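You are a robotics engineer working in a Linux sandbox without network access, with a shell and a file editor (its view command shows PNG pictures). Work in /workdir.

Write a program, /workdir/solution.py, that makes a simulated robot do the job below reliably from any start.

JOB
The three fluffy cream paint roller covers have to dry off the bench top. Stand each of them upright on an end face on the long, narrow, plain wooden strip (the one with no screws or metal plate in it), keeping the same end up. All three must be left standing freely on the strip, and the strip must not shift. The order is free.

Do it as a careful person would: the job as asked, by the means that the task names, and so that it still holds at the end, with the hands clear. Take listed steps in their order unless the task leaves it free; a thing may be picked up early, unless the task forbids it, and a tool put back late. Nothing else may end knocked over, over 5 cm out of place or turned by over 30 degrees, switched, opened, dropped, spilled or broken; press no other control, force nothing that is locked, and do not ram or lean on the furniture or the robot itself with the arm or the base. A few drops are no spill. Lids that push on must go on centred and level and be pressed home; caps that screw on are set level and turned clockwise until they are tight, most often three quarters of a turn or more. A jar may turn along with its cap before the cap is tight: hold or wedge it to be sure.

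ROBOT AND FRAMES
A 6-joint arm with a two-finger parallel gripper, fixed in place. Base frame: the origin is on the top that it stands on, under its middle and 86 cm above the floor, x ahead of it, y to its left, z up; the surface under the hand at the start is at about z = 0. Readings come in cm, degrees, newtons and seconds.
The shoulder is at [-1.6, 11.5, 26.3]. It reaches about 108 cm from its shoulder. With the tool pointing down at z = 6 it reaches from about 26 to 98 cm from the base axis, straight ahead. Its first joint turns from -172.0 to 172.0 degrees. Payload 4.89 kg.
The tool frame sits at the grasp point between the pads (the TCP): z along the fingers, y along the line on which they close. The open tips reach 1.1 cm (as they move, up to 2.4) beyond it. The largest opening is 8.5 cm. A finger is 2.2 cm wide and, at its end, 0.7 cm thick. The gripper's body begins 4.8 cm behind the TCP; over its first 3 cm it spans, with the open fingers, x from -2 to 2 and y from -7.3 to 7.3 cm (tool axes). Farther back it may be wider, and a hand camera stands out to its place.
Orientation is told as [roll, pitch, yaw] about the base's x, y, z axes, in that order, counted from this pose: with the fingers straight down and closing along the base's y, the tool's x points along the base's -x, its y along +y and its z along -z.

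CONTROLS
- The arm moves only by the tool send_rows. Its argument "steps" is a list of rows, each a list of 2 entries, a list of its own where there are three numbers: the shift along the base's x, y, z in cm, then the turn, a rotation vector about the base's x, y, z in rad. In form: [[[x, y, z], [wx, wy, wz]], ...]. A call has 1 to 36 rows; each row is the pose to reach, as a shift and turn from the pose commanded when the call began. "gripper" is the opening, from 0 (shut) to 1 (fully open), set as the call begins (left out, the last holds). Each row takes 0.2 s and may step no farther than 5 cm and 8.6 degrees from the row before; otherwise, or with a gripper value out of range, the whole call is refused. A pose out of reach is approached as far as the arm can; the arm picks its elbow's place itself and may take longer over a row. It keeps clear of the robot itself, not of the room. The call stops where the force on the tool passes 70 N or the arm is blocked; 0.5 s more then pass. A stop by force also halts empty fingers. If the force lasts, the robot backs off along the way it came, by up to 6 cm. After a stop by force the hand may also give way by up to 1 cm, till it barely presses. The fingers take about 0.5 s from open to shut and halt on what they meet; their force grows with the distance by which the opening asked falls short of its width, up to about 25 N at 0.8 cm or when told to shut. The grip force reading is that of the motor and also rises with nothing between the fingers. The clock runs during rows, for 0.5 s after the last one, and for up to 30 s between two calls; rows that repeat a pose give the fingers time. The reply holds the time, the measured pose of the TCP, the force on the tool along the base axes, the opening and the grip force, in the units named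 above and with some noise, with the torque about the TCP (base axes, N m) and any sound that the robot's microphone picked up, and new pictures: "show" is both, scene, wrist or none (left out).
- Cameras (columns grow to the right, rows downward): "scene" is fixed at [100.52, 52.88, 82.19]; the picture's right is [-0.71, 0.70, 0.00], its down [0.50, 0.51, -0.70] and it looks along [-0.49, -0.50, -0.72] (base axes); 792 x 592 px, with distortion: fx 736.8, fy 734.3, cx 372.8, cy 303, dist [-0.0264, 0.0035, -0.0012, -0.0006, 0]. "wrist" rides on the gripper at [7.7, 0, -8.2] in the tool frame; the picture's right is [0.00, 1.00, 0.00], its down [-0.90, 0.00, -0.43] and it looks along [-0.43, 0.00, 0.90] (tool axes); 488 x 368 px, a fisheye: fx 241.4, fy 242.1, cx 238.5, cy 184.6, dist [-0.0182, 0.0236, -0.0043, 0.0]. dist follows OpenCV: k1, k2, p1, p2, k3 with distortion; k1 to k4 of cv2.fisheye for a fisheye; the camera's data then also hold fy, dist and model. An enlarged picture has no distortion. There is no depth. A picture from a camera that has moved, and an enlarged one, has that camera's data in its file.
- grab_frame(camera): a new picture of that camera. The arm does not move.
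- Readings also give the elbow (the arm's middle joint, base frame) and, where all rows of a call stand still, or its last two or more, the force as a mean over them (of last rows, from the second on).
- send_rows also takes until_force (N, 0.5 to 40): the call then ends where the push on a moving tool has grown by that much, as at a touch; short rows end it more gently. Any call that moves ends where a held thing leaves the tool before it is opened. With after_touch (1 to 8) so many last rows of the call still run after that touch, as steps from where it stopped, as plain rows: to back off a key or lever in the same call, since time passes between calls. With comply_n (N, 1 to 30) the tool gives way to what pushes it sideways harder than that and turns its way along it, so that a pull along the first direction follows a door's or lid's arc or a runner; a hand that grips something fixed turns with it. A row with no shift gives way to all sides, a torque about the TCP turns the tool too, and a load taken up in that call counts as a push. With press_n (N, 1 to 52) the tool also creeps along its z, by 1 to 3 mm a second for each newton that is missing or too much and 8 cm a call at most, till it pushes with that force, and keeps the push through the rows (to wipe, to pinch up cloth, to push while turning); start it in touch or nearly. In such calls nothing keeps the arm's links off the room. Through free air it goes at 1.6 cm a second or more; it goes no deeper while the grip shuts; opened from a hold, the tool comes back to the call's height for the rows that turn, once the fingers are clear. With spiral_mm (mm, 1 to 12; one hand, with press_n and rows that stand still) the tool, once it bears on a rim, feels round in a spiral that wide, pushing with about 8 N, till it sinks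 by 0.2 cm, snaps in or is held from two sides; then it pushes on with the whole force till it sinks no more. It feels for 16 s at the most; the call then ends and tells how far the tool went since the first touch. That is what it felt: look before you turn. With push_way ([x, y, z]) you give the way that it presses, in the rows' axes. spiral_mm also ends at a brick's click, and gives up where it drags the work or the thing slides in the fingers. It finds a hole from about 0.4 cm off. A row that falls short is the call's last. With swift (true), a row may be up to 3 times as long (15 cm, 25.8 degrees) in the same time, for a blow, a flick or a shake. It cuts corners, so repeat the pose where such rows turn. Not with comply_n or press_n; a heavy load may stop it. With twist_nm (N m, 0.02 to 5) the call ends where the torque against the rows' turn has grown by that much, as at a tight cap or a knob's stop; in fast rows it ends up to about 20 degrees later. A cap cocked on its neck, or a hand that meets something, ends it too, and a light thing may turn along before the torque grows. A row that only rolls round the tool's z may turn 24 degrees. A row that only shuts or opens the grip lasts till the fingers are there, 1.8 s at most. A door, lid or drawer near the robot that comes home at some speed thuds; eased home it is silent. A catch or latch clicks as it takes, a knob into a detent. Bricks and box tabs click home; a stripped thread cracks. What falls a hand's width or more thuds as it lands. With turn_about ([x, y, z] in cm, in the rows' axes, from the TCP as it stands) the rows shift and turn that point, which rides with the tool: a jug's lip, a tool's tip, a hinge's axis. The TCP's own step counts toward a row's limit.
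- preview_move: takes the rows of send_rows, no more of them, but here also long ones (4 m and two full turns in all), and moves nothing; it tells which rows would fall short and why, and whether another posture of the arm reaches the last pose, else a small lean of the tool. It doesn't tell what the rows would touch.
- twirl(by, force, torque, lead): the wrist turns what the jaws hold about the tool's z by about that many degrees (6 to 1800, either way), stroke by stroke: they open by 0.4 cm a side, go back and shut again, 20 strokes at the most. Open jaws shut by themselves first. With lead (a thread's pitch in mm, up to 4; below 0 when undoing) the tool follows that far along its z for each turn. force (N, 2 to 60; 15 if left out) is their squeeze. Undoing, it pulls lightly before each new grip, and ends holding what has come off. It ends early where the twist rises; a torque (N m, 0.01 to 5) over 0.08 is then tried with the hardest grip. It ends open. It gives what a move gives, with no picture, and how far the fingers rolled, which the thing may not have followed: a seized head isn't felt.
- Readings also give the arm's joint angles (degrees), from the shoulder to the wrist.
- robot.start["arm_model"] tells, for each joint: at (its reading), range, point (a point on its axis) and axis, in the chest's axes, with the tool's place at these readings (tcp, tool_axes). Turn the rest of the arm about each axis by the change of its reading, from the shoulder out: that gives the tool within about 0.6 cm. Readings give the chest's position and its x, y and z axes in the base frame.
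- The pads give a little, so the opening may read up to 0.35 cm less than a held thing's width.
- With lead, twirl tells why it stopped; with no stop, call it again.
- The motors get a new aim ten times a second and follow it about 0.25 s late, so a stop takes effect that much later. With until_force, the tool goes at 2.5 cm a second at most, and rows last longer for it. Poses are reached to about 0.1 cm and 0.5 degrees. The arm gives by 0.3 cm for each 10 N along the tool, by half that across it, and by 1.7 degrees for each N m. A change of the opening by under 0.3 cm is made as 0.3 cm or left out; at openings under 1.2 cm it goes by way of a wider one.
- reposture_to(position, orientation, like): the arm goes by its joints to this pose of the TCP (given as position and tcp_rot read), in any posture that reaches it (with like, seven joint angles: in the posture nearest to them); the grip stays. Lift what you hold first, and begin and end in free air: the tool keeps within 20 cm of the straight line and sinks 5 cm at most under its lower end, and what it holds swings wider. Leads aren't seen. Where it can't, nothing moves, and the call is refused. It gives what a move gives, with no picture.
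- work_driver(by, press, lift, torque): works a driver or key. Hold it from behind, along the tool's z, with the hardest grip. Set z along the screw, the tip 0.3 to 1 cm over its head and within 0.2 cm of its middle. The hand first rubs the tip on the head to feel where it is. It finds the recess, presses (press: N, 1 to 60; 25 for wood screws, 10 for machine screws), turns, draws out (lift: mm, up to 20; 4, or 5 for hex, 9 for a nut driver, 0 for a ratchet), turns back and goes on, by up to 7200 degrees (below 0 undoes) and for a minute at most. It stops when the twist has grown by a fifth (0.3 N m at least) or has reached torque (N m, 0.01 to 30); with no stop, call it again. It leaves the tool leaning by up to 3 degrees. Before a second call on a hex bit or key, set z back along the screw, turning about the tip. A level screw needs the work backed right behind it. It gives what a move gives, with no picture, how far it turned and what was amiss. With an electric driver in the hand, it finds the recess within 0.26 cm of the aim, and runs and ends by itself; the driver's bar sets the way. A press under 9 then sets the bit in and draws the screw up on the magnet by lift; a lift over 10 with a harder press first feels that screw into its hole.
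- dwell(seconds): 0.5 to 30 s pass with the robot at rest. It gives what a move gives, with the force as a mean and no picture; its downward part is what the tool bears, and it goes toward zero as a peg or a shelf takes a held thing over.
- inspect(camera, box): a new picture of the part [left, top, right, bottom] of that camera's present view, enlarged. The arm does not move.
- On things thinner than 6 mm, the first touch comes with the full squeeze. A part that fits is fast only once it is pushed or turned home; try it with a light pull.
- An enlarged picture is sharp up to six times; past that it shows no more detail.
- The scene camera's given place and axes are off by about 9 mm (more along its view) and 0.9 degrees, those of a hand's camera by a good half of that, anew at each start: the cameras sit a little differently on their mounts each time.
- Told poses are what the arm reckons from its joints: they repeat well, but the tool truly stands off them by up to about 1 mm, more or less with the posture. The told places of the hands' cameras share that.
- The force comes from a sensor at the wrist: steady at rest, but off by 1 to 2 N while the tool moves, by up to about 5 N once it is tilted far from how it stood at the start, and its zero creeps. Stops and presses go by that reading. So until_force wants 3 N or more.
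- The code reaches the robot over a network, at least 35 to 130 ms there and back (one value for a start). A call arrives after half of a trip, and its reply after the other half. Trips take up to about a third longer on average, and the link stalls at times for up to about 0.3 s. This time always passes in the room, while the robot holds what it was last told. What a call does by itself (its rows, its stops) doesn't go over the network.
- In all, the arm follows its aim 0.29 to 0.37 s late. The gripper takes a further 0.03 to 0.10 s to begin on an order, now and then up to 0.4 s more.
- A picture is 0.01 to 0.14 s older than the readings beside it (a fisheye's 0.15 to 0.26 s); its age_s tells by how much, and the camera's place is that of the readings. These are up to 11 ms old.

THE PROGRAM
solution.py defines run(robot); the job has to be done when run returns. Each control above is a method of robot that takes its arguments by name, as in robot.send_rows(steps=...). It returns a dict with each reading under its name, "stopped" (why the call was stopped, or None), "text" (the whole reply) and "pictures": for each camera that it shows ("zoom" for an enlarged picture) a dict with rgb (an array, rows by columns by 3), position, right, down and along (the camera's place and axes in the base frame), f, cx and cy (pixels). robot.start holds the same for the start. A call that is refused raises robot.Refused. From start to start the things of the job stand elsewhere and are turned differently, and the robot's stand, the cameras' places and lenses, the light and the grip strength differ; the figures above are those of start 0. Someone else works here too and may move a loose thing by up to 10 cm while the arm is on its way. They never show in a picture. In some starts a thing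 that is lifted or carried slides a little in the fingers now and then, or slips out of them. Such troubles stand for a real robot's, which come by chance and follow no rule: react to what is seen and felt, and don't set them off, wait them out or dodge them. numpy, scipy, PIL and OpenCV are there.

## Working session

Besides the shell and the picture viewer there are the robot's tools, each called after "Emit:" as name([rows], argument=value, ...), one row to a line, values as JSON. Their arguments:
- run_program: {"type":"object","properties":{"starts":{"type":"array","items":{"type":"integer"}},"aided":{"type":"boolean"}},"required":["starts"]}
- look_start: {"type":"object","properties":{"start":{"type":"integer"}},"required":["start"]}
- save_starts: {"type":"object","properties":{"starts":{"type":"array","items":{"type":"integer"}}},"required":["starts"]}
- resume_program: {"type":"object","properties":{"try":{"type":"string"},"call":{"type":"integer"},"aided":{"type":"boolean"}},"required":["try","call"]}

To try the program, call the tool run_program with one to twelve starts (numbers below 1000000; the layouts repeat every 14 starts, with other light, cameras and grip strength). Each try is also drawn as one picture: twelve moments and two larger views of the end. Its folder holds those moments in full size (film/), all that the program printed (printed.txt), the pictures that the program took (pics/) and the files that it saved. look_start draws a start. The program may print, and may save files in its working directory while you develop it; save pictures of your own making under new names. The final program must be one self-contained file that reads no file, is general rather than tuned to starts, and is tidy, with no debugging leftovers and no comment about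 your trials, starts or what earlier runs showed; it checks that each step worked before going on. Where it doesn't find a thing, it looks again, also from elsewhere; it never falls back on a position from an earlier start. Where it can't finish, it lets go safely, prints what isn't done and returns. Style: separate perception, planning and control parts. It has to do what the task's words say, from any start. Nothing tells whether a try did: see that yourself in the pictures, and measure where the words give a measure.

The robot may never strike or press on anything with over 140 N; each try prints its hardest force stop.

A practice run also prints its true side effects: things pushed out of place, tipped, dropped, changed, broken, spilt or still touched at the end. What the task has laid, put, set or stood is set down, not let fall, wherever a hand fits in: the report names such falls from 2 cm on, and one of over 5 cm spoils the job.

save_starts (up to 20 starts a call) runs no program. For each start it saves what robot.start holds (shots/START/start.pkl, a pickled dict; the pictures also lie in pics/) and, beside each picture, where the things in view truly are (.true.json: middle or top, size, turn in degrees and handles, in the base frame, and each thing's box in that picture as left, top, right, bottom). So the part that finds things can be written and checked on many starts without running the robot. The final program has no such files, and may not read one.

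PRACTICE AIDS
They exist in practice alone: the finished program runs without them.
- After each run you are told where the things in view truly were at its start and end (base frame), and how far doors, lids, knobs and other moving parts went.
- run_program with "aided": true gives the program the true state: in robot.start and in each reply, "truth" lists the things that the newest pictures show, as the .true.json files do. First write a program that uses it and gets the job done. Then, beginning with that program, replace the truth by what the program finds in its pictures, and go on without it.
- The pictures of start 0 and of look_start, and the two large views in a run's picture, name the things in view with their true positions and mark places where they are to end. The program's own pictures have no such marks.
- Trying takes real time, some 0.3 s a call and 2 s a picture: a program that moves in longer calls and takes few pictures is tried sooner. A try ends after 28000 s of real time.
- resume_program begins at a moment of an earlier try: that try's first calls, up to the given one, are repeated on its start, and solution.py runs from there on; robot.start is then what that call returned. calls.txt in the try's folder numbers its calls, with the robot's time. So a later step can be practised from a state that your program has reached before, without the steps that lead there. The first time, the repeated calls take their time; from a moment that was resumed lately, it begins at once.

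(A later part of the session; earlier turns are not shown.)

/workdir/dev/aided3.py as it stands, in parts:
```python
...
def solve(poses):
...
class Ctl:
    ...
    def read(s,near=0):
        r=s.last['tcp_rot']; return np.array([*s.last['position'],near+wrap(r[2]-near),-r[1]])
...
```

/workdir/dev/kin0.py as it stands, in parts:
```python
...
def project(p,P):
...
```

View /workdir/m_a.png

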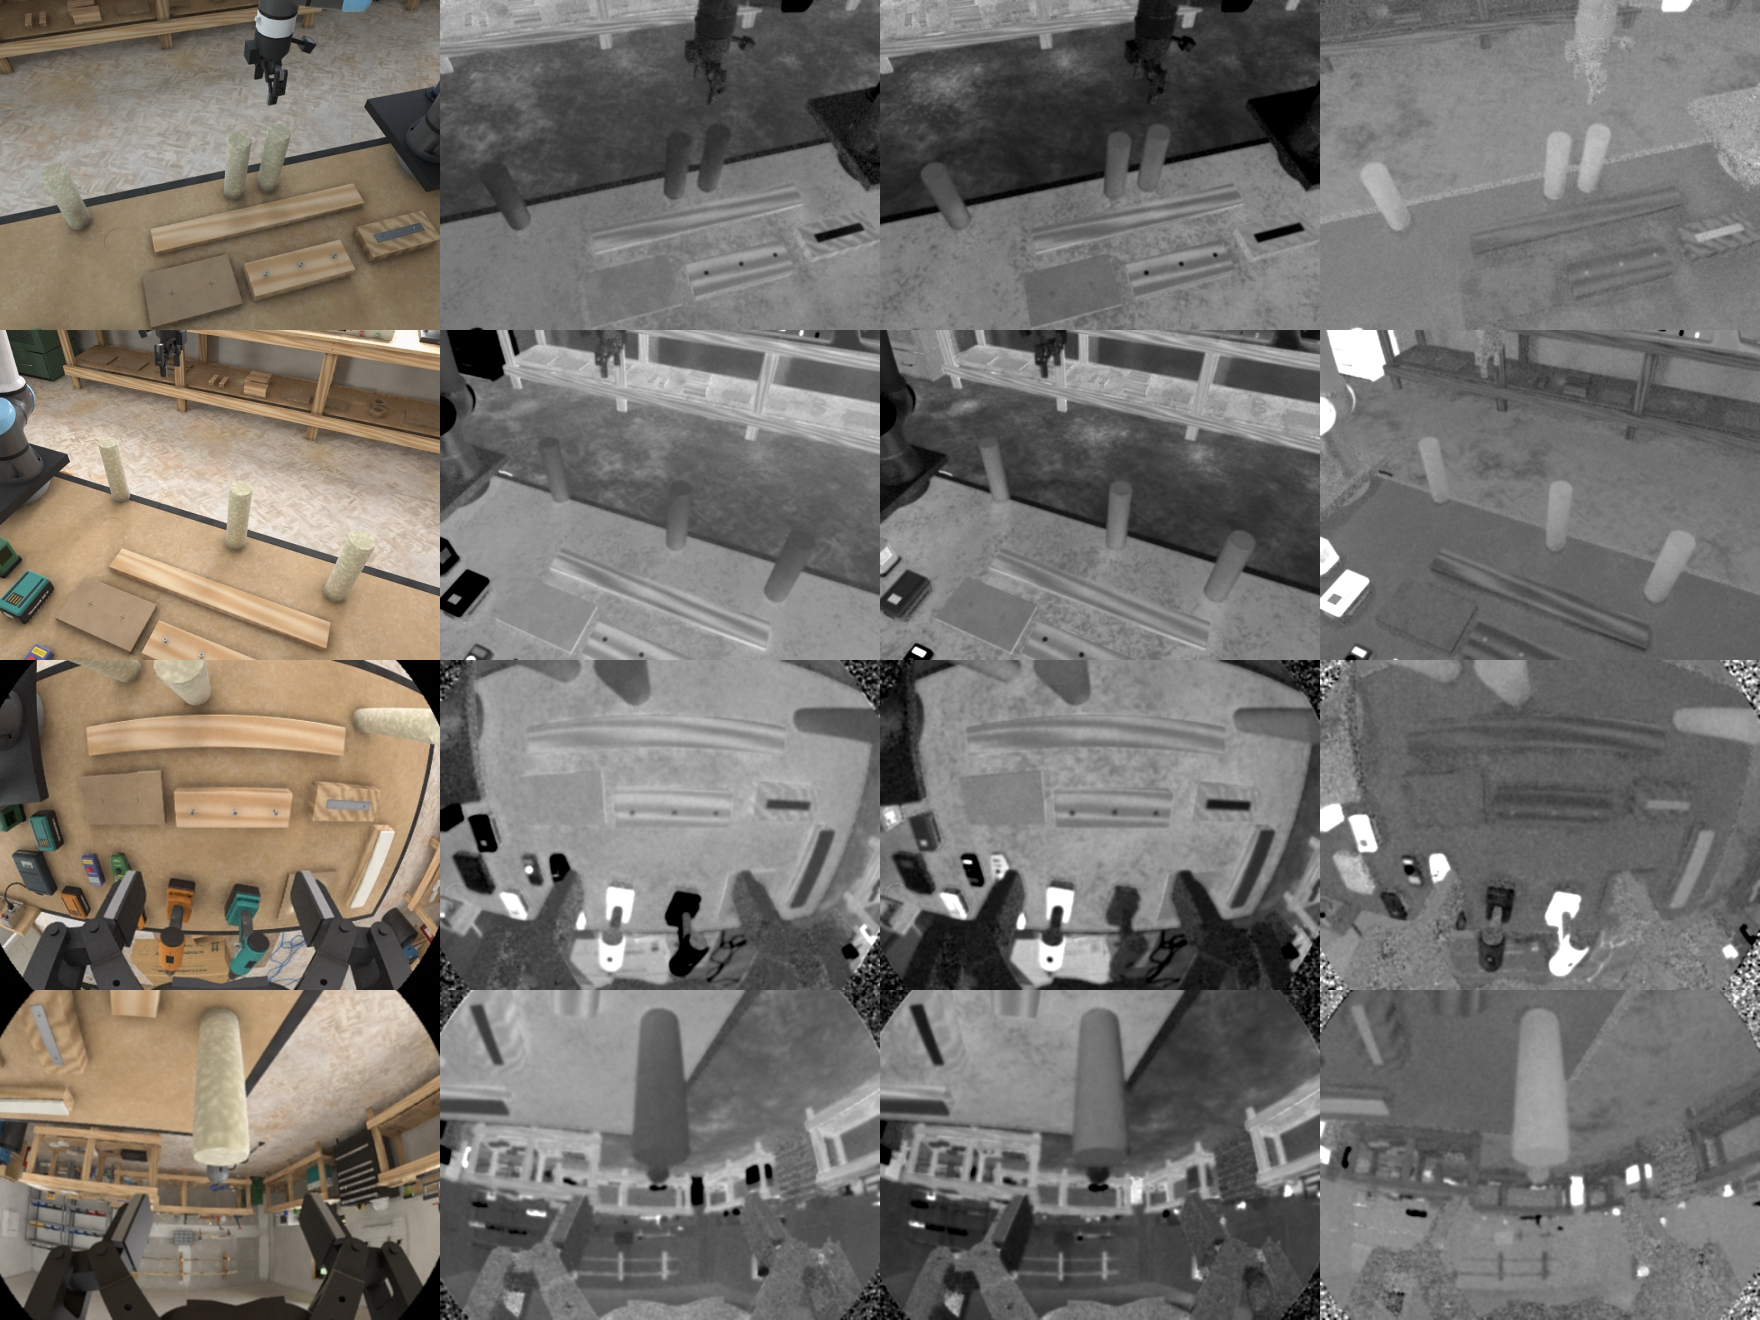

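```bash
cd /workdir/dev; cat > col2.py <<'E'
import pickle,glob,json,numpy as np,cv2
from kin0 import project
from scipy.ndimage import map_coordinates
np.set_printoptions(precision=3,suppress=True,linewidth=200)
def feats(rgb):
    L=np.log(cv2.GaussianBlur(rgb.astype(np.float32),(0,0),1.0)+4)
    return np.dstack([L[...,0]-L[...,1],L[...,1]-L[...,2],L[...,1]])
for d in ('../runs/004_start7','../runs/004_start9'):
    L=pickle.load(open(d+'/log.pkl','rb'))
    for cam in('scene','wrist'):
        out=[]
        for t,r in L:
            p=r.get('pictures',{}).get(cam)
            if not p: continue
            F=feats(p['rgb']).reshape(-1,3); m=np.array([.14,.23])
            for _ in range(20):
                w=np.exp(-.5*(((.3*(F[:,1]-m[1])-.7*(F[:,0]-m[0]))/.015)**2+((F[:,1]-m[1])/.03)**2))*(F[:,2]>4.3); m3=w@F/w.sum(); m=m3[:2]
            out.append(m3)
        print(d,cam); print(np.array(out).T[:,:14])
import matplotlib; matplotlib.use('Agg'); import matplotlib.pyplot as plt
E
python3 col2.py 2>&1 | tail -20; python3 - <<'E'
import pickle,numpy as np,cv2,sys
sys.path.insert(0,'/workdir/dev')
from kin0 import project
rows=[]
for d,i,cam in(('004_start7',0,'scene'),('004_start4',0,'scene'),('004_start11',0,'scene'),('006_start14',0,'scene'),('004_start11',2,'wrist'),('004_start7',4,'wrist'),('006_start16',2,'wrist'),('006_start18',4,'wrist')):
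    L=pickle.load(open(f'/workdir/runs/{d}/log.pkl','rb')); p=L[i][1]['pictures'][cam]
    st=[t for t in L[0][1]['truth'] if t['name']=='filler strip'][0]
    a=np.radians(st['yaw']); e=np.array([np.cos(a),np.sin(a),0]); n=np.array([-e[1],e[0],0]); c=np.array(st['centre'])+[0,0,1]
    U,V=np.meshgrid(np.arange(-37,37,.1),np.arange(-9,9,.1)); uv,_=project(p,c+U[...,None]*e-V[...,None]*n)
    im=cv2.remap(p['rgb'],uv.astype(np.float32),None,cv2.INTER_CUBIC)
    for x in (70,670):
        for y in (55,125): cv2.circle(im,(x,y),2,(255,0,0),-1)
    rows.append(im)
cv2.imwrite('/workdir/m_a.png',np.hstack([np.vstack(rows[:4]),np.vstack(rows[4:])])[...,::-1])
E
```

```text
[[0.122 0.122 0.122 0.122 0.122 0.121 0.122 0.122 0.121 0.121 0.121 0.122 0.121 0.121]
 [0.22  0.22  0.219 0.22  0.221 0.219 0.218 0.218 0.217 0.217 0.217 0.217 0.218 0.218]
 [4.791 4.79  4.792 4.78  4.775 4.782 4.786 4.789 4.794 4.792 4.796 4.792 4.793 4.796]]
../runs/004_start7 wrist
[[0.054 0.055 0.056 0.054 0.059 0.046 0.046 0.045 0.043 0.042 0.055 0.059 0.059 0.056]
 [0.157 0.158 0.157 0.157 0.168 0.154 0.157 0.153 0.139 0.138 0.153 0.152 0.158 0.157]
 [4.996 5.016 5.083 4.979 4.918 5.13  4.989 5.011 5.02  4.978 5.042 5.035 4.883 5.025]]
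../runs/004_start9 scene
[[0.163 0.163 0.163 0.163 0.164 0.163 0.165 0.164 0.162 0.163 0.162 0.164 0.163 0.163]
 [0.232 0.232 0.233 0.234 0.235 0.234 0.236 0.234 0.232 0.233 0.231 0.234 0.233 0.232]
 [5.056 5.055 5.05  5.031 5.019 5.028 5.016 5.029 5.052 5.043 5.053 5.032 5.039 5.053]]
../runs/004_start9 wrist
[[0.174 0.174 0.176 0.177 0.175 0.183 0.181 0.182 0.179 0.179 0.176 0.175 0.174 0.171]
 [0.261 0.261 0.265 0.259 0.256 0.267 0.264 0.264 0.261 0.261 0.257 0.258 0.254 0.249]
 [5.049 5.079 5.054 4.996 5.036 4.958 5.062 5.    5.031 4.949 5.067 4.992 5.057 5.059]]
Traceback (most recent call last):
  File "/workdir/dev/col2.py", line 20, in <module>
    import matplotlib; matplotlib.use('Agg'); import matplotlib.pyplot as plt
    ^^^^^^^^^^^^^^^^^
ModuleNotFoundError: No module named 'matplotlib'
```

View /workdir/m_a.png

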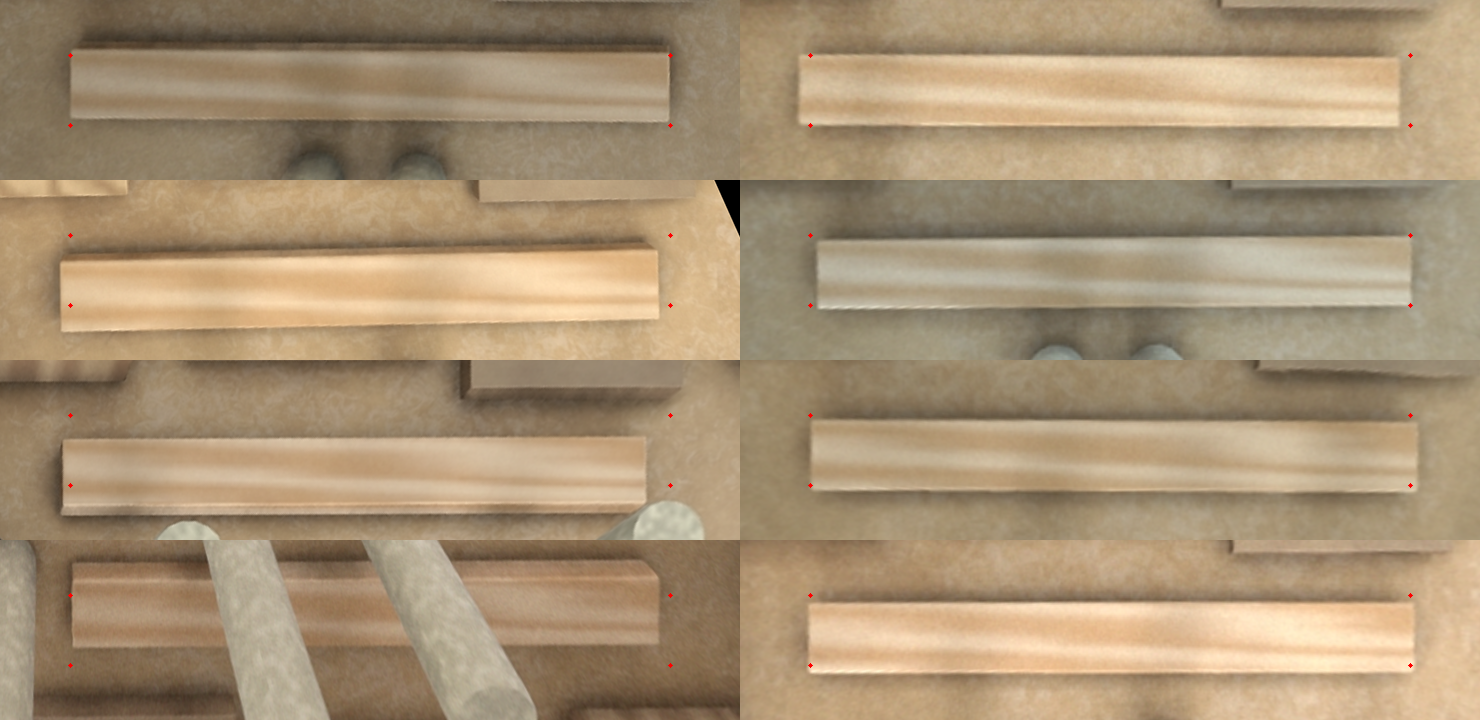

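```bash
cd /workdir/dev; cat > p0_head.py <<'E'
"""Stand three paint roller covers upright on the long plain wooden strip.

Perception fits outlines of the covers and the strip to the pictures and corrects both cameras'
mounts on the way. Planning chooses order, grasps and places with a model of the whole arm.
Control carries each cover low and in short steps, watching how it sits in the fingers.

Lengths are in cm and angles in degrees. A tool pose is [x, y, z, heading, lean]: the fingers
close along a level line across the heading and lean from straight down toward the heading.
"""
import itertools
from dataclasses import dataclass

import cv2
import numpy as np
from scipy.ndimage import map_coordinates
from scipy.spatial.transform import Rotation

COVER_COUNT = 3
COVER_RADIUS, COVER_HEIGHT = 3.0, 23.0
STRIP_LENGTH, STRIP_WIDTH, STRIP_HEIGHT = 60.0, 7.0, 2.0

UP = np.array([0.0, 0.0, 1.0])
TOOL_DOWN = np.diag([-1.0, 1.0, -1.0])


# ------------------------------------------------------------------------------------ geometry

def unit(vectors):
    return vectors / np.maximum(np.linalg.norm(vectors, axis=-1, keepdims=True), 1e-9)


def wrap(angle, period=360.0):
    return (angle + period / 2) % period - period / 2


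def level(heading):
    """The level unit vector with this heading."""
    return np.array([np.cos(np.radians(heading)), np.sin(np.radians(heading)), 0.0])


def gap(a, b):
    """The distance of two points as seen from above."""
    return float(np.hypot(a[0] - b[0], a[1] - b[1]))


def tool_axes(poses):
    """The tool's axes, as columns, for each of the poses."""
    poses = np.atleast_2d(poses)
    turns = Rotation.from_euler("yz", np.c_[-poses[:, 4], poses[:, 3]], degrees=True)
    return turns.as_matrix() @ TOOL_DOWN


def measured_axes(reading):
    return Rotation.from_euler("xyz", reading["tcp_rot"], degrees=True).as_matrix() @ TOOL_DOWN


@dataclass
class Strip:
    x: float
    y: float
    heading: float

    @property
    def vector(self):
        return np.array([self.x, self.y, self.heading])

    def point(self, along, across=0.0):
        """A point of the top face, counted from its middle."""
        return (np.array([self.x, self.y, STRIP_HEIGHT])
                + np.multiply.outer(along, level(self.heading))
                + np.multiply.outer(across, level(self.heading + 90)))

    def local(self, points):
        """How far points lie along and across the strip from its middle."""
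        offset = np.asarray(points)[..., :2] - [self.x, self.y]
        return offset @ level(self.heading)[:2], offset @ level(self.heading + 90)[:2]

    def outside(self, points):
        """How far points lie outside the strip's rim; below zero over the strip."""
        along, across = self.local(points)
        over = np.stack([abs(along) - STRIP_LENGTH / 2, abs(across) - STRIP_WIDTH / 2])
        return np.linalg.norm(np.maximum(over, 0), axis=0) + np.minimum(over.max(axis=0), 0)

    def ground(self, points):
        """The height of what a cover would stand on at these points."""
        return np.where(self.outside(points) < 0, STRIP_HEIGHT, 0.0)

    def differs(self, other):
        """How far the ends of the two strips are apart, at most."""
        turn = np.radians(abs(wrap(self.heading - other.heading, 180)))
        return gap(self.vector, other.vector) + turn * STRIP_LENGTH / 2


class Arm:
    """Closed-form posture of the arm, and spheres that enclose it and the hand."""

    UPPER_ARM, FOREARM, SIDE_OFFSET, WRIST, TOOL = 42.5, 39.2, 13.3, 10.0, 24.2
    HAND = np.array(
        [(0, side * y, z, radius) for side in (1, -1) for y, z, radius in
         ((4.6, 0.4, 1.2), (4.6, -1.4, 1.2), (5.5, -3.2, 1.7), (5.4, -5.8, 2.2), (4.0, -8.3, 2.2))]
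        + [(0, 0, -7.2, 2.4), (0, 0, -11, 4.2), (0, 0, -14.5, 4.2), (0, 0, -18, 4.4),
           (0, 0, -22, 4.3), (0, 0, -26, 4.8), (8.3, 0, -9.4, 2.4), (5.5, 0, -11.2, 1.3),
           (-4.8, 0, -9.5, 3.0)])

    def __init__(self, start):
        first_joint = np.array(start["arm_model"]["point"][0]) @ np.array(start["chest axes"])
        self.shoulder = np.array(start["chest position"]) + first_joint

    def bearing(self, point):
        return np.degrees(np.arctan2(point[1] - self.shoulder[1], point[0] - self.shoulder[0]))

    def posture(self, poses):
        """For each pose: whether it is reached, the elbow's bend, and spheres [x, y, z, radius]."""
        poses = np.atleast_2d(poses)
        axes = tool_axes(poses)
        fingers = axes[:, :, 2]
        wrist = poses[:, :3] - self.TOOL * fingers
        offset = wrist - self.shoulder
        radius = np.hypot(offset[:, 0], offset[:, 1])
        pan = (np.arctan2(offset[:, 1], offset[:, 0])
               - np.arcsin(self.SIDE_OFFSET / np.maximum(radius, self.SIDE_OFFSET)))
        ahead = np.c_[np.cos(pan), np.sin(pan), np.zeros_like(pan)]
        left = np.cross(UP, ahead)
        inward = unit(np.cross(left, fingers))
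        reach = offset + self.WRIST * inward - self.SIDE_OFFSET * left
        bend = np.arccos(np.clip(((reach ** 2).sum(1) - self.UPPER_ARM ** 2 - self.FOREARM ** 2)
                                 / (2 * self.UPPER_ARM * self.FOREARM), -1, 1))
        stoop = (np.arctan2((reach * ahead).sum(1), reach[:, 2])
                 - np.arctan2(self.FOREARM * np.sin(bend),
                              self.UPPER_ARM + self.FOREARM * np.cos(bend)))
        elbow = self.shoulder + self.UPPER_ARM * (np.sin(stoop)[:, None] * ahead
                                                  + np.cos(stoop)[:, None] * UP)
        knuckle = self.shoulder + reach
        bend = np.degrees(bend)
        reached = ((radius > 17) & (abs(np.degrees(pan)) < 165) & (bend > 14) & (bend < 158)
                   & (abs((fingers * left).sum(1)) < 0.8)
                   & ((inward * axes[:, :, 0]).sum(1) > np.cos(np.radians(165))))
        links = ((self.shoulder + 13.8 * left, elbow + 13.8 * left, 5.6, 12),
                 (elbow + 16 * left, elbow, 6.3, 5),
                 (elbow + 0.7 * left, knuckle + 0.7 * left, 4.3, 12),
                 (knuckle - 2.5 * left, knuckle + self.SIDE_OFFSET * left, 4.7, 5),
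                 (knuckle + self.SIDE_OFFSET * left + 2.5 * inward, wrist, 4.7, 5))
        centres = [np.linspace(a, b, count, axis=1) for a, b, _, count in links]
        centres.append(poses[:, None, :3] + np.einsum("nij,sj->nsi", axes, self.HAND[:, :3]))
        radii = np.concatenate([[size] * count for _, _, size, count in links] + [self.HAND[:, 3]])
        centres = np.concatenate(centres, axis=1)
        return reached, bend, np.dstack([centres, np.broadcast_to(radii, centres.shape[:2])])
E
cat > p1_perc.py <<'E'


# ---------------------------------------------------------------------------------- perception

OUTLINE_STEPS = np.linspace(-0.94, 0.94, 18)
MOUNT_SPREAD = {"scene": np.array([0.7, 0.7, 1.2, 0.9, 0.9, 0.9]),
                "wrist": np.array([0.4, 0.4, 0.6, 0.5, 0.5, 0.5])}


class Camera:
    """What is learnt of a camera: its mount's error and the bench's colour as it sees it."""

    def __init__(self, name):
        self.name = name
        self.error = np.zeros(6)
        self.bench = None


class View:
    """One picture with its lens, its colour channels and what the robot hides in it."""

    def __init__(self, camera, picture, reading, spheres):
        self.camera, self.picture, self.spheres = camera, picture, spheres
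        self.tcp, self.tool = np.array(reading["position"]), measured_axes(reading)
        self.opening = reading["opening"]
        self.axes = np.array([picture["right"], picture["down"], picture["along"]], float)
        rgb = picture["rgb"].astype(np.float32) + 4
        self.light = cv2.GaussianBlur(rgb.mean(axis=2), (0, 0), 0.6)
        red, green, blue = cv2.split(np.log(cv2.GaussianBlur(rgb, (0, 0), 1.0)))
        self.yellow = green - blue
        self.hue = 0.3 * self.yellow - 0.7 * (red - green)
        self._cream = None

    @property
    def cream(self):
        """From 0 to 1, how much each pixel has the covers' colour, judged against the bench's."""
        if self._cream is None:
            hue, yellow = self.hue - self.camera.bench[0], self.yellow - self.camera.bench[1]
            self._cream = (np.clip((hue - 0.018) / 0.024, 0, 1) * np.clip((0.13 - hue) / 0.03, 0, 1)
                           * np.clip((0.12 - abs(yellow + 0.06)) / 0.04, 0, 1)
                           * np.clip((self.light - 40) / 20, 0, 1))
        return self._cream

    @property
    def eye(self):
        return np.asarray(self.picture["position"]) + self.camera.error[:3] @ self.axes

    def project(self, points):
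        """The pixels of points, and whether they are within the picture."""
        picture = self.picture
        turn = Rotation.from_rotvec(self.camera.error[3:], degrees=True).as_matrix()
        x, y, z = np.moveaxis((points - self.eye) @ (turn @ self.axes).T, -1, 0)
        k = picture["dist"]
        off_axis = np.maximum(np.hypot(x, y), 1e-9)
        angle = np.arctan2(off_axis, z)
        if picture["model"] == "fisheye":
            scale = angle * np.polyval([k[3], k[2], k[1], k[0], 1], angle ** 2) / off_axis
            x, y = x * scale, y * scale
        else:
            x, y = x / np.maximum(z, 1), y / np.maximum(z, 1)
            r2 = x * x + y * y
            scale = np.polyval([k[4], k[1], k[0], 1], r2)
            x, y = (x * scale + 2 * k[2] * x * y + k[3] * (r2 + 2 * x * x),
                    y * scale + 2 * k[3] * x * y + k[2] * (r2 + 2 * y * y))
        u, v = picture["f"] * x + picture["cx"], picture["fy"] * y + picture["cy"]
        rows, columns = self.light.shape
        within = (angle < 0.98) & (u > 3) & (u < columns - 4) & (v > 3) & (v < rows - 4)
        return np.stack([u, v], axis=-1), within

    def hidden(self, points):
        """Whether the hand or the arm is in front of these points."""
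        if self.camera.name == "wrist":
            eye, local = (self.eye - self.tcp) @ self.tool, (points - self.tcp) @ self.tool
            hidden = np.zeros(points.shape[:-1], bool)
            for face in (1.3, -1.3):
                share = (eye[0] - face) / np.maximum(eye[0] - local[..., 0], 1e-6)
                _, y, z = np.moveaxis(eye + share[..., None] * (local - eye), -1, 0)
                finger = (abs(y) > self.opening / 2 - 0.1) & (abs(y) < 8.5) & (z < 2.5)
                hidden |= (share < 1) & (finger | (z < -5.2))
            return hidden
        rays, centres = points - self.eye, self.spheres[:, :3] - self.eye
        depth = unit(rays) @ centres.T
        hit = (centres ** 2).sum(1) - depth ** 2 < (self.spheres[:, 3] + 0.4) ** 2
        return (hit & (depth < np.linalg.norm(rays, axis=-1)[..., None] + 1)).any(axis=-1)

    @staticmethod
    def sample(image, pixels):
        return map_coordinates(image, [pixels[..., 1], pixels[..., 0]], order=1, mode="nearest")

    def trace(self, outline):
        """Pixels, outward normals and visibility of an outline of shape (..., 4, steps, 3)."""
        pixels, within = self.project(outline)
        normals = unit(np.gradient(pixels, axis=-2))[..., ::-1] * [1, -1]
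        inner, _ = self.project(0.9 * outline + 0.1 * outline.mean(axis=(-2, -3), keepdims=True))
        normals *= np.sign((normals * (pixels - inner)).sum(-1, keepdims=True))
        return pixels, normals, within & ~self.hidden(outline)

    def learn_bench(self, strip):
        """Take the bench's colour from around the strip, unless it is known."""
        if self.camera.bench is None:
            along, across = np.meshgrid(np.arange(-34.0, 35), [-9.0, -8, -7, 7, 8, 9])
            points = strip.point(along, across) * [1, 1, 0]
            pixels, within = self.project(points)
            pixels = pixels[within & ~self.hidden(points)]
            if len(pixels) > 100:
                self.camera.bench = np.median([self.sample(self.hue, pixels),
                                               self.sample(self.yellow, pixels)], axis=1)


def cover_outlines(eye, centres, axes, half_width=COVER_RADIUS):
    """The two flanks and two rim arcs that bound covers as seen from eye.

    The columns of axes are a cover's wide way, the way it is squeezed, and its length.
    """
    scale = np.array([COVER_RADIUS, half_width, COVER_HEIGHT / 2])
    local = np.einsum("nij,ni->nj", axes, eye - centres) / scale
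    facing = np.arctan2(local[:, 1:2], local[:, :1])
    half = np.arccos(1 / np.maximum(np.hypot(local[:, :1], local[:, 1:2]), 1))
    flat = np.zeros((len(centres), len(OUTLINE_STEPS)))
    angles = [facing + side * half + flat for side in (1, -1)]
    heights = [flat + OUTLINE_STEPS] * 2
    for end in (1, -1):
        face_seen = local[:, 2:] * end > 1
        angles.append(np.where(face_seen, facing + np.pi + (np.pi - half) * OUTLINE_STEPS,
                               facing + half * OUTLINE_STEPS))
        heights.append(flat + end)
    angles, heights = np.stack(angles, axis=1), np.stack(heights, axis=1)
    points = np.stack([np.cos(angles), np.sin(angles), heights], axis=-1) * scale
    return centres[:, None, None] + np.einsum("nij,npkj->npki", axes, points)


def standing_outlines(eye, feet):
    feet = np.atleast_2d(feet)
    return cover_outlines(eye, feet + COVER_HEIGHT / 2 * UP, np.tile(np.eye(3), (len(feet), 1, 1)))


def strip_outline(strip):
    """The rim of the strip's top face: two long sides and two ends."""
    ones = np.ones_like(OUTLINE_STEPS)
    along = np.array([OUTLINE_STEPS, OUTLINE_STEPS, ones, -ones]) * STRIP_LENGTH / 2
    across = np.array([ones, -ones, 0.8 * OUTLINE_STEPS, 0.8 * OUTLINE_STEPS]) * STRIP_WIDTH / 2
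    return strip.point(along, across)


def cover_evidence(view, outlines, slack):
    """For each outline, the shares of it that the picture bears out and that it contradicts."""
    pixels, normals, visible = view.trace(outlines)
    reach = slack * view.picture["f"] / np.linalg.norm(outlines - view.eye, axis=-1, keepdims=True)
    inside = view.sample(view.cream, pixels - np.maximum(reach, 2) * normals)
    outside = view.sample(view.cream, pixels + np.maximum(reach, 2) * normals)
    return (np.mean(visible * inside * (1 - outside), axis=(-1, -2)),
            np.mean(visible * (1 - inside), axis=(-1, -2)))


@dataclass
class Edges:
    """Edge points found along an outline. Shown marks where one ought to have been found."""
    pixels: np.ndarray
    normals: np.ndarray
    found: np.ndarray
    shown: np.ndarray


def find_edges(view, outline, reach, is_strip):
    """Look for the thing's edge within reach pixels of each point of the outline."""
    pixels, normals, shown = view.trace(outline)
    offsets = np.arange(-reach - 2.5, reach + 2.6, 0.5)
    lines = pixels[..., None, :] + offsets[:, None] * normals[..., None, :]
    light, hue, yellow, cream = (view.sample(image, lines)
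                                 for image in (view.light, view.hue, view.yellow, view.cream))

    def fall(profile, span=1):
        size = len(offsets)
        return profile[..., 5 - span:size - 5 - span] - profile[..., 5 + span:size - 5 + span]

    darkening = fall(light) / light.mean(axis=-1, keepdims=True)
    if is_strip:
        woody = (hue < view.camera.bench[0] + 0.025) & (yellow > view.camera.bench[1] - 0.13)
        foot, _ = view.project(outline - STRIP_HEIGHT * UP)
        shown &= woody.all(axis=-1) & (((foot - pixels) * normals).sum(-1) < 0.7)
        strength = np.maximum(darkening, 0) / 0.02
    else:
        contrast = np.sqrt((darkening / 0.05) ** 2 + (fall(hue) / 0.007) ** 2
                           + (fall(yellow) / 0.02) ** 2)
        strength = contrast * np.clip(2 * fall(cream, 5) - 0.4, 0, 1) / 0.7
        shown &= cream.mean(axis=-1) < 0.9
    best = np.clip(strength.argmax(axis=-1), 1, strength.shape[-1] - 2)[..., None]
    before, peak, after = (np.take_along_axis(strength, best + k, -1)[..., 0] for k in (-1, 0, 1))
    fraction = 0.5 * (before - after) / np.minimum(before - 2 * peak + after, -1e-6)
    shift = offsets[5:-5][best[..., 0]] + 0.5 * np.clip(fraction, -1, 1)
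    found = shown & (peak > 1) & (peak >= np.maximum(before, after))
    return Edges(pixels + shift[..., None] * normals, normals, found, shown)


@dataclass
class Fit:
    values: np.ndarray
    spread: np.ndarray
    matched: np.ndarray
    shown: np.ndarray

    @property
    def support(self):
        return self.matched.sum() / max(self.shown.sum(), 1)


def fit_outlines(model, guess, spread, reaches, first=None, prior=None):
    """Adjust values until the outlines of model(values) lie on the pictures' edges.

    The model yields (view, outline, is_strip). The values are held near prior by their spread.
    First may give the outlines along which the edges are sought in the first round.
    """
    values = np.array(guess, float)
    prior = values.copy() if prior is None else prior
    spread = np.asarray(spread, float)
    for reach in reaches:
        edges = [find_edges(view, outline, reach, is_strip)
                 for view, outline, is_strip in first or list(model(values))]

        def misses(trial):
            return [((view.project(outline)[0] - edge.pixels) * edge.normals).sum(-1)[edge.found]
                    for (view, outline, _), edge in zip(model(trial), edges)]

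        base = np.concatenate(misses(values))
        slopes = np.array([np.concatenate(misses(values + step)) - base
                           for step in 0.01 * np.eye(len(values))]).T / 0.01
        change = np.zeros_like(values)
        for tolerance in (50.0 if first else reach, 0.5 * reach, 0.3 * reach, 0.3 * reach):
            weights = 1 / (1 + ((base + slopes @ change) / tolerance) ** 2) / 1.5
            normal = (slopes.T * weights) @ slopes + np.diag(spread ** -2)
            change = -np.linalg.solve(normal, (slopes.T * weights) @ base
                                      + (values - prior) / spread ** 2)
        values, first = values + change, None
    return Fit(values, np.sqrt(np.diag(np.linalg.inv(normal))),
               np.array([(abs(miss) < 1.8).sum() for miss in misses(values)]),
               np.array([edge.shown.sum() for edge in edges]))


def fit_strip(views, strip, reaches=(6, 3, 2)):
    def model(values):
        return [(view, strip_outline(Strip(*values)), True) for view in views]
    return fit_outlines(model, strip.vector, [2, 2, 3], reaches)


def fit_cover(views, foot):
    def model(values):
        return [(view, standing_outlines(view.eye, [*values, foot[2]])[0], False) for view in views]
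    return fit_outlines(model, foot[:2], [2, 2], (8, 4, 3))


def search_strip(view, middle=(0.0, 0.0), half_size=125.0, headings=np.arange(-90, 90, 2.0)):
    """The best match of a wood-coloured bar of the strip's size, lighter than its surroundings."""
    cell = 0.5
    ticks = np.arange(-half_size, half_size + 0.1, cell)
    plane = np.dstack([*np.meshgrid(ticks + middle[0], ticks + middle[1]),
                       np.full((len(ticks),) * 2, STRIP_HEIGHT)])
    pixels, within = view.project(plane)
    channels = cv2.GaussianBlur(np.dstack([np.log(view.light), view.hue, view.yellow]), (0, 0), 0.8)
    flat = cv2.remap(channels, pixels.astype(np.float32), None, cv2.INTER_LINEAR)
    flat *= (within & (flat[..., 2] > 0.07) & (flat[..., 1] < 0.02))[..., None]
    length, width, pivot = int(STRIP_LENGTH / cell), int(STRIP_WIDTH / cell), (len(ticks) - 1) / 2

    def rim(image, axis, side, distance, span, sight):
        change = np.roll(image, side, axis) - np.roll(image, -side, axis)
        edge = (np.clip(change[..., 0] / 0.12, -0.3, 1)
                * ((abs(change[..., 1]) < 0.035) & (abs(change[..., 2]) < 0.12)))
        edge = cv2.blur(edge, (span, 1) if axis == 0 else (1, span))
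        faces = sight[1 - axis] * side > 0
        return np.max([np.roll(edge, -side * (distance + extra), axis)
                       for extra in range(-1, 6 if faces else 2)], axis=0)

    best_score, best = 0.0, None
    for heading in headings:
        turn = cv2.getRotationMatrix2D((pivot, pivot), float(heading), 1)
        image = cv2.warpAffine(flat, turn, flat.shape[:2], flags=cv2.INTER_NEAREST)
        sight = -turn[:, :2] @ view.axes[2, :2]
        sides = [rim(image, 0, side, width // 2, length, sight) for side in (1, -1)]
        ends = [rim(image, 1, side, length // 2, width - 3, sight) for side in (1, -1)]
        score = 0.4 * np.minimum(*sides) + 0.2 * sum(sides) + 0.1 * sum(ends)
        row, column = np.unravel_index(cv2.blur(score, (3, 3)).argmax(), score.shape)
        if score[row, column] > best_score:
            x, y = (cv2.invertAffineTransform(turn) @ [column, row, 1] - pivot) * cell + middle
            best_score, best = float(score[row, column]), Strip(x, y, float(heading))
    return best, best_score


def search_covers(views, strip, known=()):
    """Upright covers besides the known ones, best first, as (foot, score)."""
    x, y = np.meshgrid(np.arange(-125.0, 125), np.arange(-125.0, 125))
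    feet = np.c_[x.ravel(), y.ravel(), np.zeros(x.size)]
    feet = feet[(np.hypot(x, y).ravel() < 125) & (np.hypot(x, y).ravel() > 15)]
    feet[:, 2] = strip.ground(feet)
    likely = np.zeros(len(feet), bool)
    for view in views:
        pixels, within = view.project(feet[:, None] + np.outer([2, 7, 12, 17, 21], UP))
        likely |= (view.sample(view.cream, pixels) * within).sum(axis=1) > 2.5
    feet = feet[likely]
    if not len(feet):
        return []
    scores = np.zeros(len(feet))
    for view in views:
        agree, contradict = cover_evidence(view, standing_outlines(view.eye, feet), 0.9)
        scores += agree - contradict
    found = []
    while len(found) + len(known) < COVER_COUNT:
        for foot in [*known, *(foot for foot, _ in found)]:
            scores[np.hypot(*(feet - foot)[:, :2].T) < 1.8 * COVER_RADIUS] = -1
        best = scores.argmax()
        if scores[best] < 0.2:
            break
        found.append((feet[best].copy(), float(scores[best])))
    return found


def calibrate(views, strip):
    """Correct the cameras' mounts so that all views agree. Returns the strip, or None."""
    cameras = list({view.camera.name: view.camera for view in views}.values())
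    sightings, feet = [], []
    for view in views:
        near, _ = search_strip(view, (strip.x, strip.y), 42.0, strip.heading + np.arange(-6, 7, 2))
        fit = fit_strip([view], near or strip)
        if fit.support > 0.6 and fit.matched.sum() >= 12:
            seen = Strip(*fit.values)
            sightings.append((view, None, strip_outline(seen)))
        for foot, _ in search_covers([view], strip):
            fit = fit_cover([view], foot)
            if fit.support > 0.6 and fit.matched.sum() >= 25:
                foot[:2] = fit.values
                if all(gap(foot, other) > 4 for other in feet):
                    feet.append(foot)
                index = int(np.argmin([gap(foot, other) for other in feet]))
                sightings.append((view, index, standing_outlines(view.eye, foot)[0]))
    mounts = 6 * len(cameras)

    def model(values):
        for k, camera in enumerate(cameras):
            camera.error = values[6 * k:6 * k + 6].copy()
        places = values[mounts + 3:].reshape(-1, 2)
        return [(view, strip_outline(Strip(*values[mounts:mounts + 3])), True) if index is None else
                (view, standing_outlines(view.eye, [*places[index], feet[index][2]])[0], False)
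                for view, index, _ in sightings]

    guess = np.concatenate([camera.error for camera in cameras] + [strip.vector]
                           + [foot[:2] for foot in feet])
    spread = np.concatenate([MOUNT_SPREAD[camera.name] for camera in cameras]
                            + [np.full(len(guess) - mounts, 10.0)])
    prior = np.r_[np.zeros(mounts), guess[mounts:]]
    while sum(index is None and view.camera.name == "wrist" for view, index, _ in sightings) >= 2:
        model(guess)
        first = [(view, outline, index is None) for view, index, outline in sightings]
        fit = fit_outlines(model, guess, spread, (3, 4, 3, 2), first, prior)
        shares = fit.matched / np.maximum(fit.shown, 1)
        if shares.min() > 0.55:
            model(fit.values)
            calibrate.last = (fit, sightings, feet)
            return Strip(*fit.values[mounts:mounts + 3])
        del sightings[shares.argmin()]
    model(guess)
    return None
E
cat > harness.py <<'E'
import pickle,glob,time,sys,numpy as np,cv2
np.set_printoptions(precision=2,suppress=True,linewidth=200)
def load(*parts):
    ns={'__name__':'solution_dev'}
    import types; m=types.ModuleType('solution_dev'); sys.modules['solution_dev']=m
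    exec(compile(''.join(open('/workdir/dev/'+p).read() for p in parts),'sol','exec'),m.__dict__); return m
def truth(r):
    th=r.get('truth') or []
    return [np.array(t['centre'])-[0,0,11.5] for t in th if t['name']=='roller cover'],next((np.array([*t['centre'][:2],t['yaw']]) for t in th if t['name']=='filler strip'),None)
def mkview(S,arm,cams,r,name):
    pose=np.array([*r['position'],r['tcp_rot'][2],-r['tcp_rot'][1]])
    return S.View(cams[name],r['pictures'][name],r,arm.posture(pose)[2][0])
E
cat > t_search.py <<'E'
from harness import *
import json,os
S=load('p0_head.py','p1_perc.py')
for s in sorted(int(x) for x in os.listdir('../shots')):
    r=pickle.load(open(f'../shots/{s}/start.pkl','rb')); f=f'../shots/{s}/pics/000_scene.true.json'
    if os.path.exists(f): r['truth']=json.load(open(f))['things']
    cov,st=truth(r); arm=S.Arm(r); cams={n:S.Camera(n) for n in('scene','wrist')}
    v=mkview(S,arm,cams,r,'scene'); t=time.time(); b,sc=S.search_strip(v); t=time.time()-t
    v.learn_bench(b); fit=S.fit_strip([v],b); t2=time.time(); cs=S.search_covers([v],b); t2=time.time()-t2
    e=(fit.values-st) if st is not None else fit.values
    if st is not None: e[2]=S.wrap(e[2],180)
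    print(s,'strip %.2f'%sc,e,fit.matched,fit.shown,'%.1fs %.1fs'%(t,t2),[(round(min([S.gap(f,c) for c in cov] or [-1]),1),round(k,2)) for f,k in cs])
E
python3 t_search.py
```

```text
0 strip 0.99 [-0.35  0.6  -0.15] [36] [36] 1.5s 0.1s [(0.5, 0.78), (0.0, 0.77), (0.3, 0.76)]
1 strip 0.98 [ 0.47 -0.12 -0.86] [37] [54] 1.2s 0.1s [(0.9, 0.88), (0.9, 0.72), (0.7, 0.7)]
2 strip 0.90 [-3.02  0.32 -0.47] [36] [54] 1.2s 0.1s [(2.3, 0.76), (2.4, 0.7), (3.5, 0.62)]
3 strip 0.93 [-0.6  -0.53 -1.01] [54] [54] 1.2s 0.1s [(1.7, 0.8), (1.3, 0.21)]
4 strip 0.93 [-1.06 -1.99  1.27] [54] [54] 1.2s 0.1s [(1.5, 0.67), (2.1, 0.47), (3.2, 0.44)]
5 strip 0.90 [ 2.18 -0.28  0.03] [36] [36] 1.2s 0.1s [(3.6, 0.96), (3.5, 0.95), (1.5, 0.67)]
6 strip 0.88 [ 38.89 -54.97 -45.02] [53] [53] 1.2s 0.0s [(-1, 0.9), (-1, 0.61), (-1, 0.53)]
7 strip 1.00 [-0.05  0.53 -0.35] [54] [54] 1.2s 0.1s [(0.4, 0.87), (0.6, 0.8), (0.5, 0.71)]
8 strip 0.86 [-0.45  2.23 -0.49] [31] [31] 1.2s 0.1s [(2.4, 0.73), (2.2, 0.68), (3.3, 0.66)]
9 strip 0.97 [ 0.21  0.54 -0.87] [36] [54] 1.2s 0.1s [(2.2, 0.74), (1.1, 0.66), (1.9, 0.62)]
10 strip 0.99 [0.26 0.04 0.54] [54] [54] 1.2s 0.1s [(0.6, 0.94), (0.3, 0.79), (0.4, 0.73)]
11 strip 0.81 [-3.3   0.12  0.23] [36] [36] 1.3s 0.1s [(2.4, 0.7), (3.3, 0.67), (1.8, 0.48)]
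12 strip 0.93 [0.19 0.25 0.82] [54] [54] 1.2s 0.1s [(2.2, 0.77), (1.3, 0.72), (1.1, 0.62)]
13 strip 0.65 [ 2.64 -2.46  1.06] [28] [45] 1.2s 0.1s [(1.7, 0.93), (1.1, 0.92), (2.8, 0.83)]
14 strip 0.76 [ 1.15 -1.96  0.32] [32] [50] 1.2s 0.1s [(1.0, 0.91), (1.2, 0.82), (1.6, 0.8)]
15 strip 0.87 [0.01 0.62 0.65] [36] [54] 1.2s 0.1s [(1.4, 0.65), (0.2, 0.57), (0.5, 0.42)]
16 strip 0.73 [-0.09 -1.05 -0.76] [21] [35] 1.2s 0.1s [(1.4, 0.63), (1.0, 0.6), (0.3, 0.51)]
17 strip 0.90 [ 0.26  0.37 -1.14] [54] [54] 1.3s 0.1s [(0.6, 0.72), (1.3, 0.71), (1.3, 0.5)]
18 strip 0.71 [ 0.18 -0.05  0.2 ] [30] [30] 1.2s 0.1s [(0.2, 0.92), (0.8, 0.85), (0.8, 0.85)]
19 strip 0.86 [61.76 -8.64  1.74] [33] [33] 1.2s 0.1s [(-1, 0.86), (-1, 0.75), (-1, 0.75)]
```

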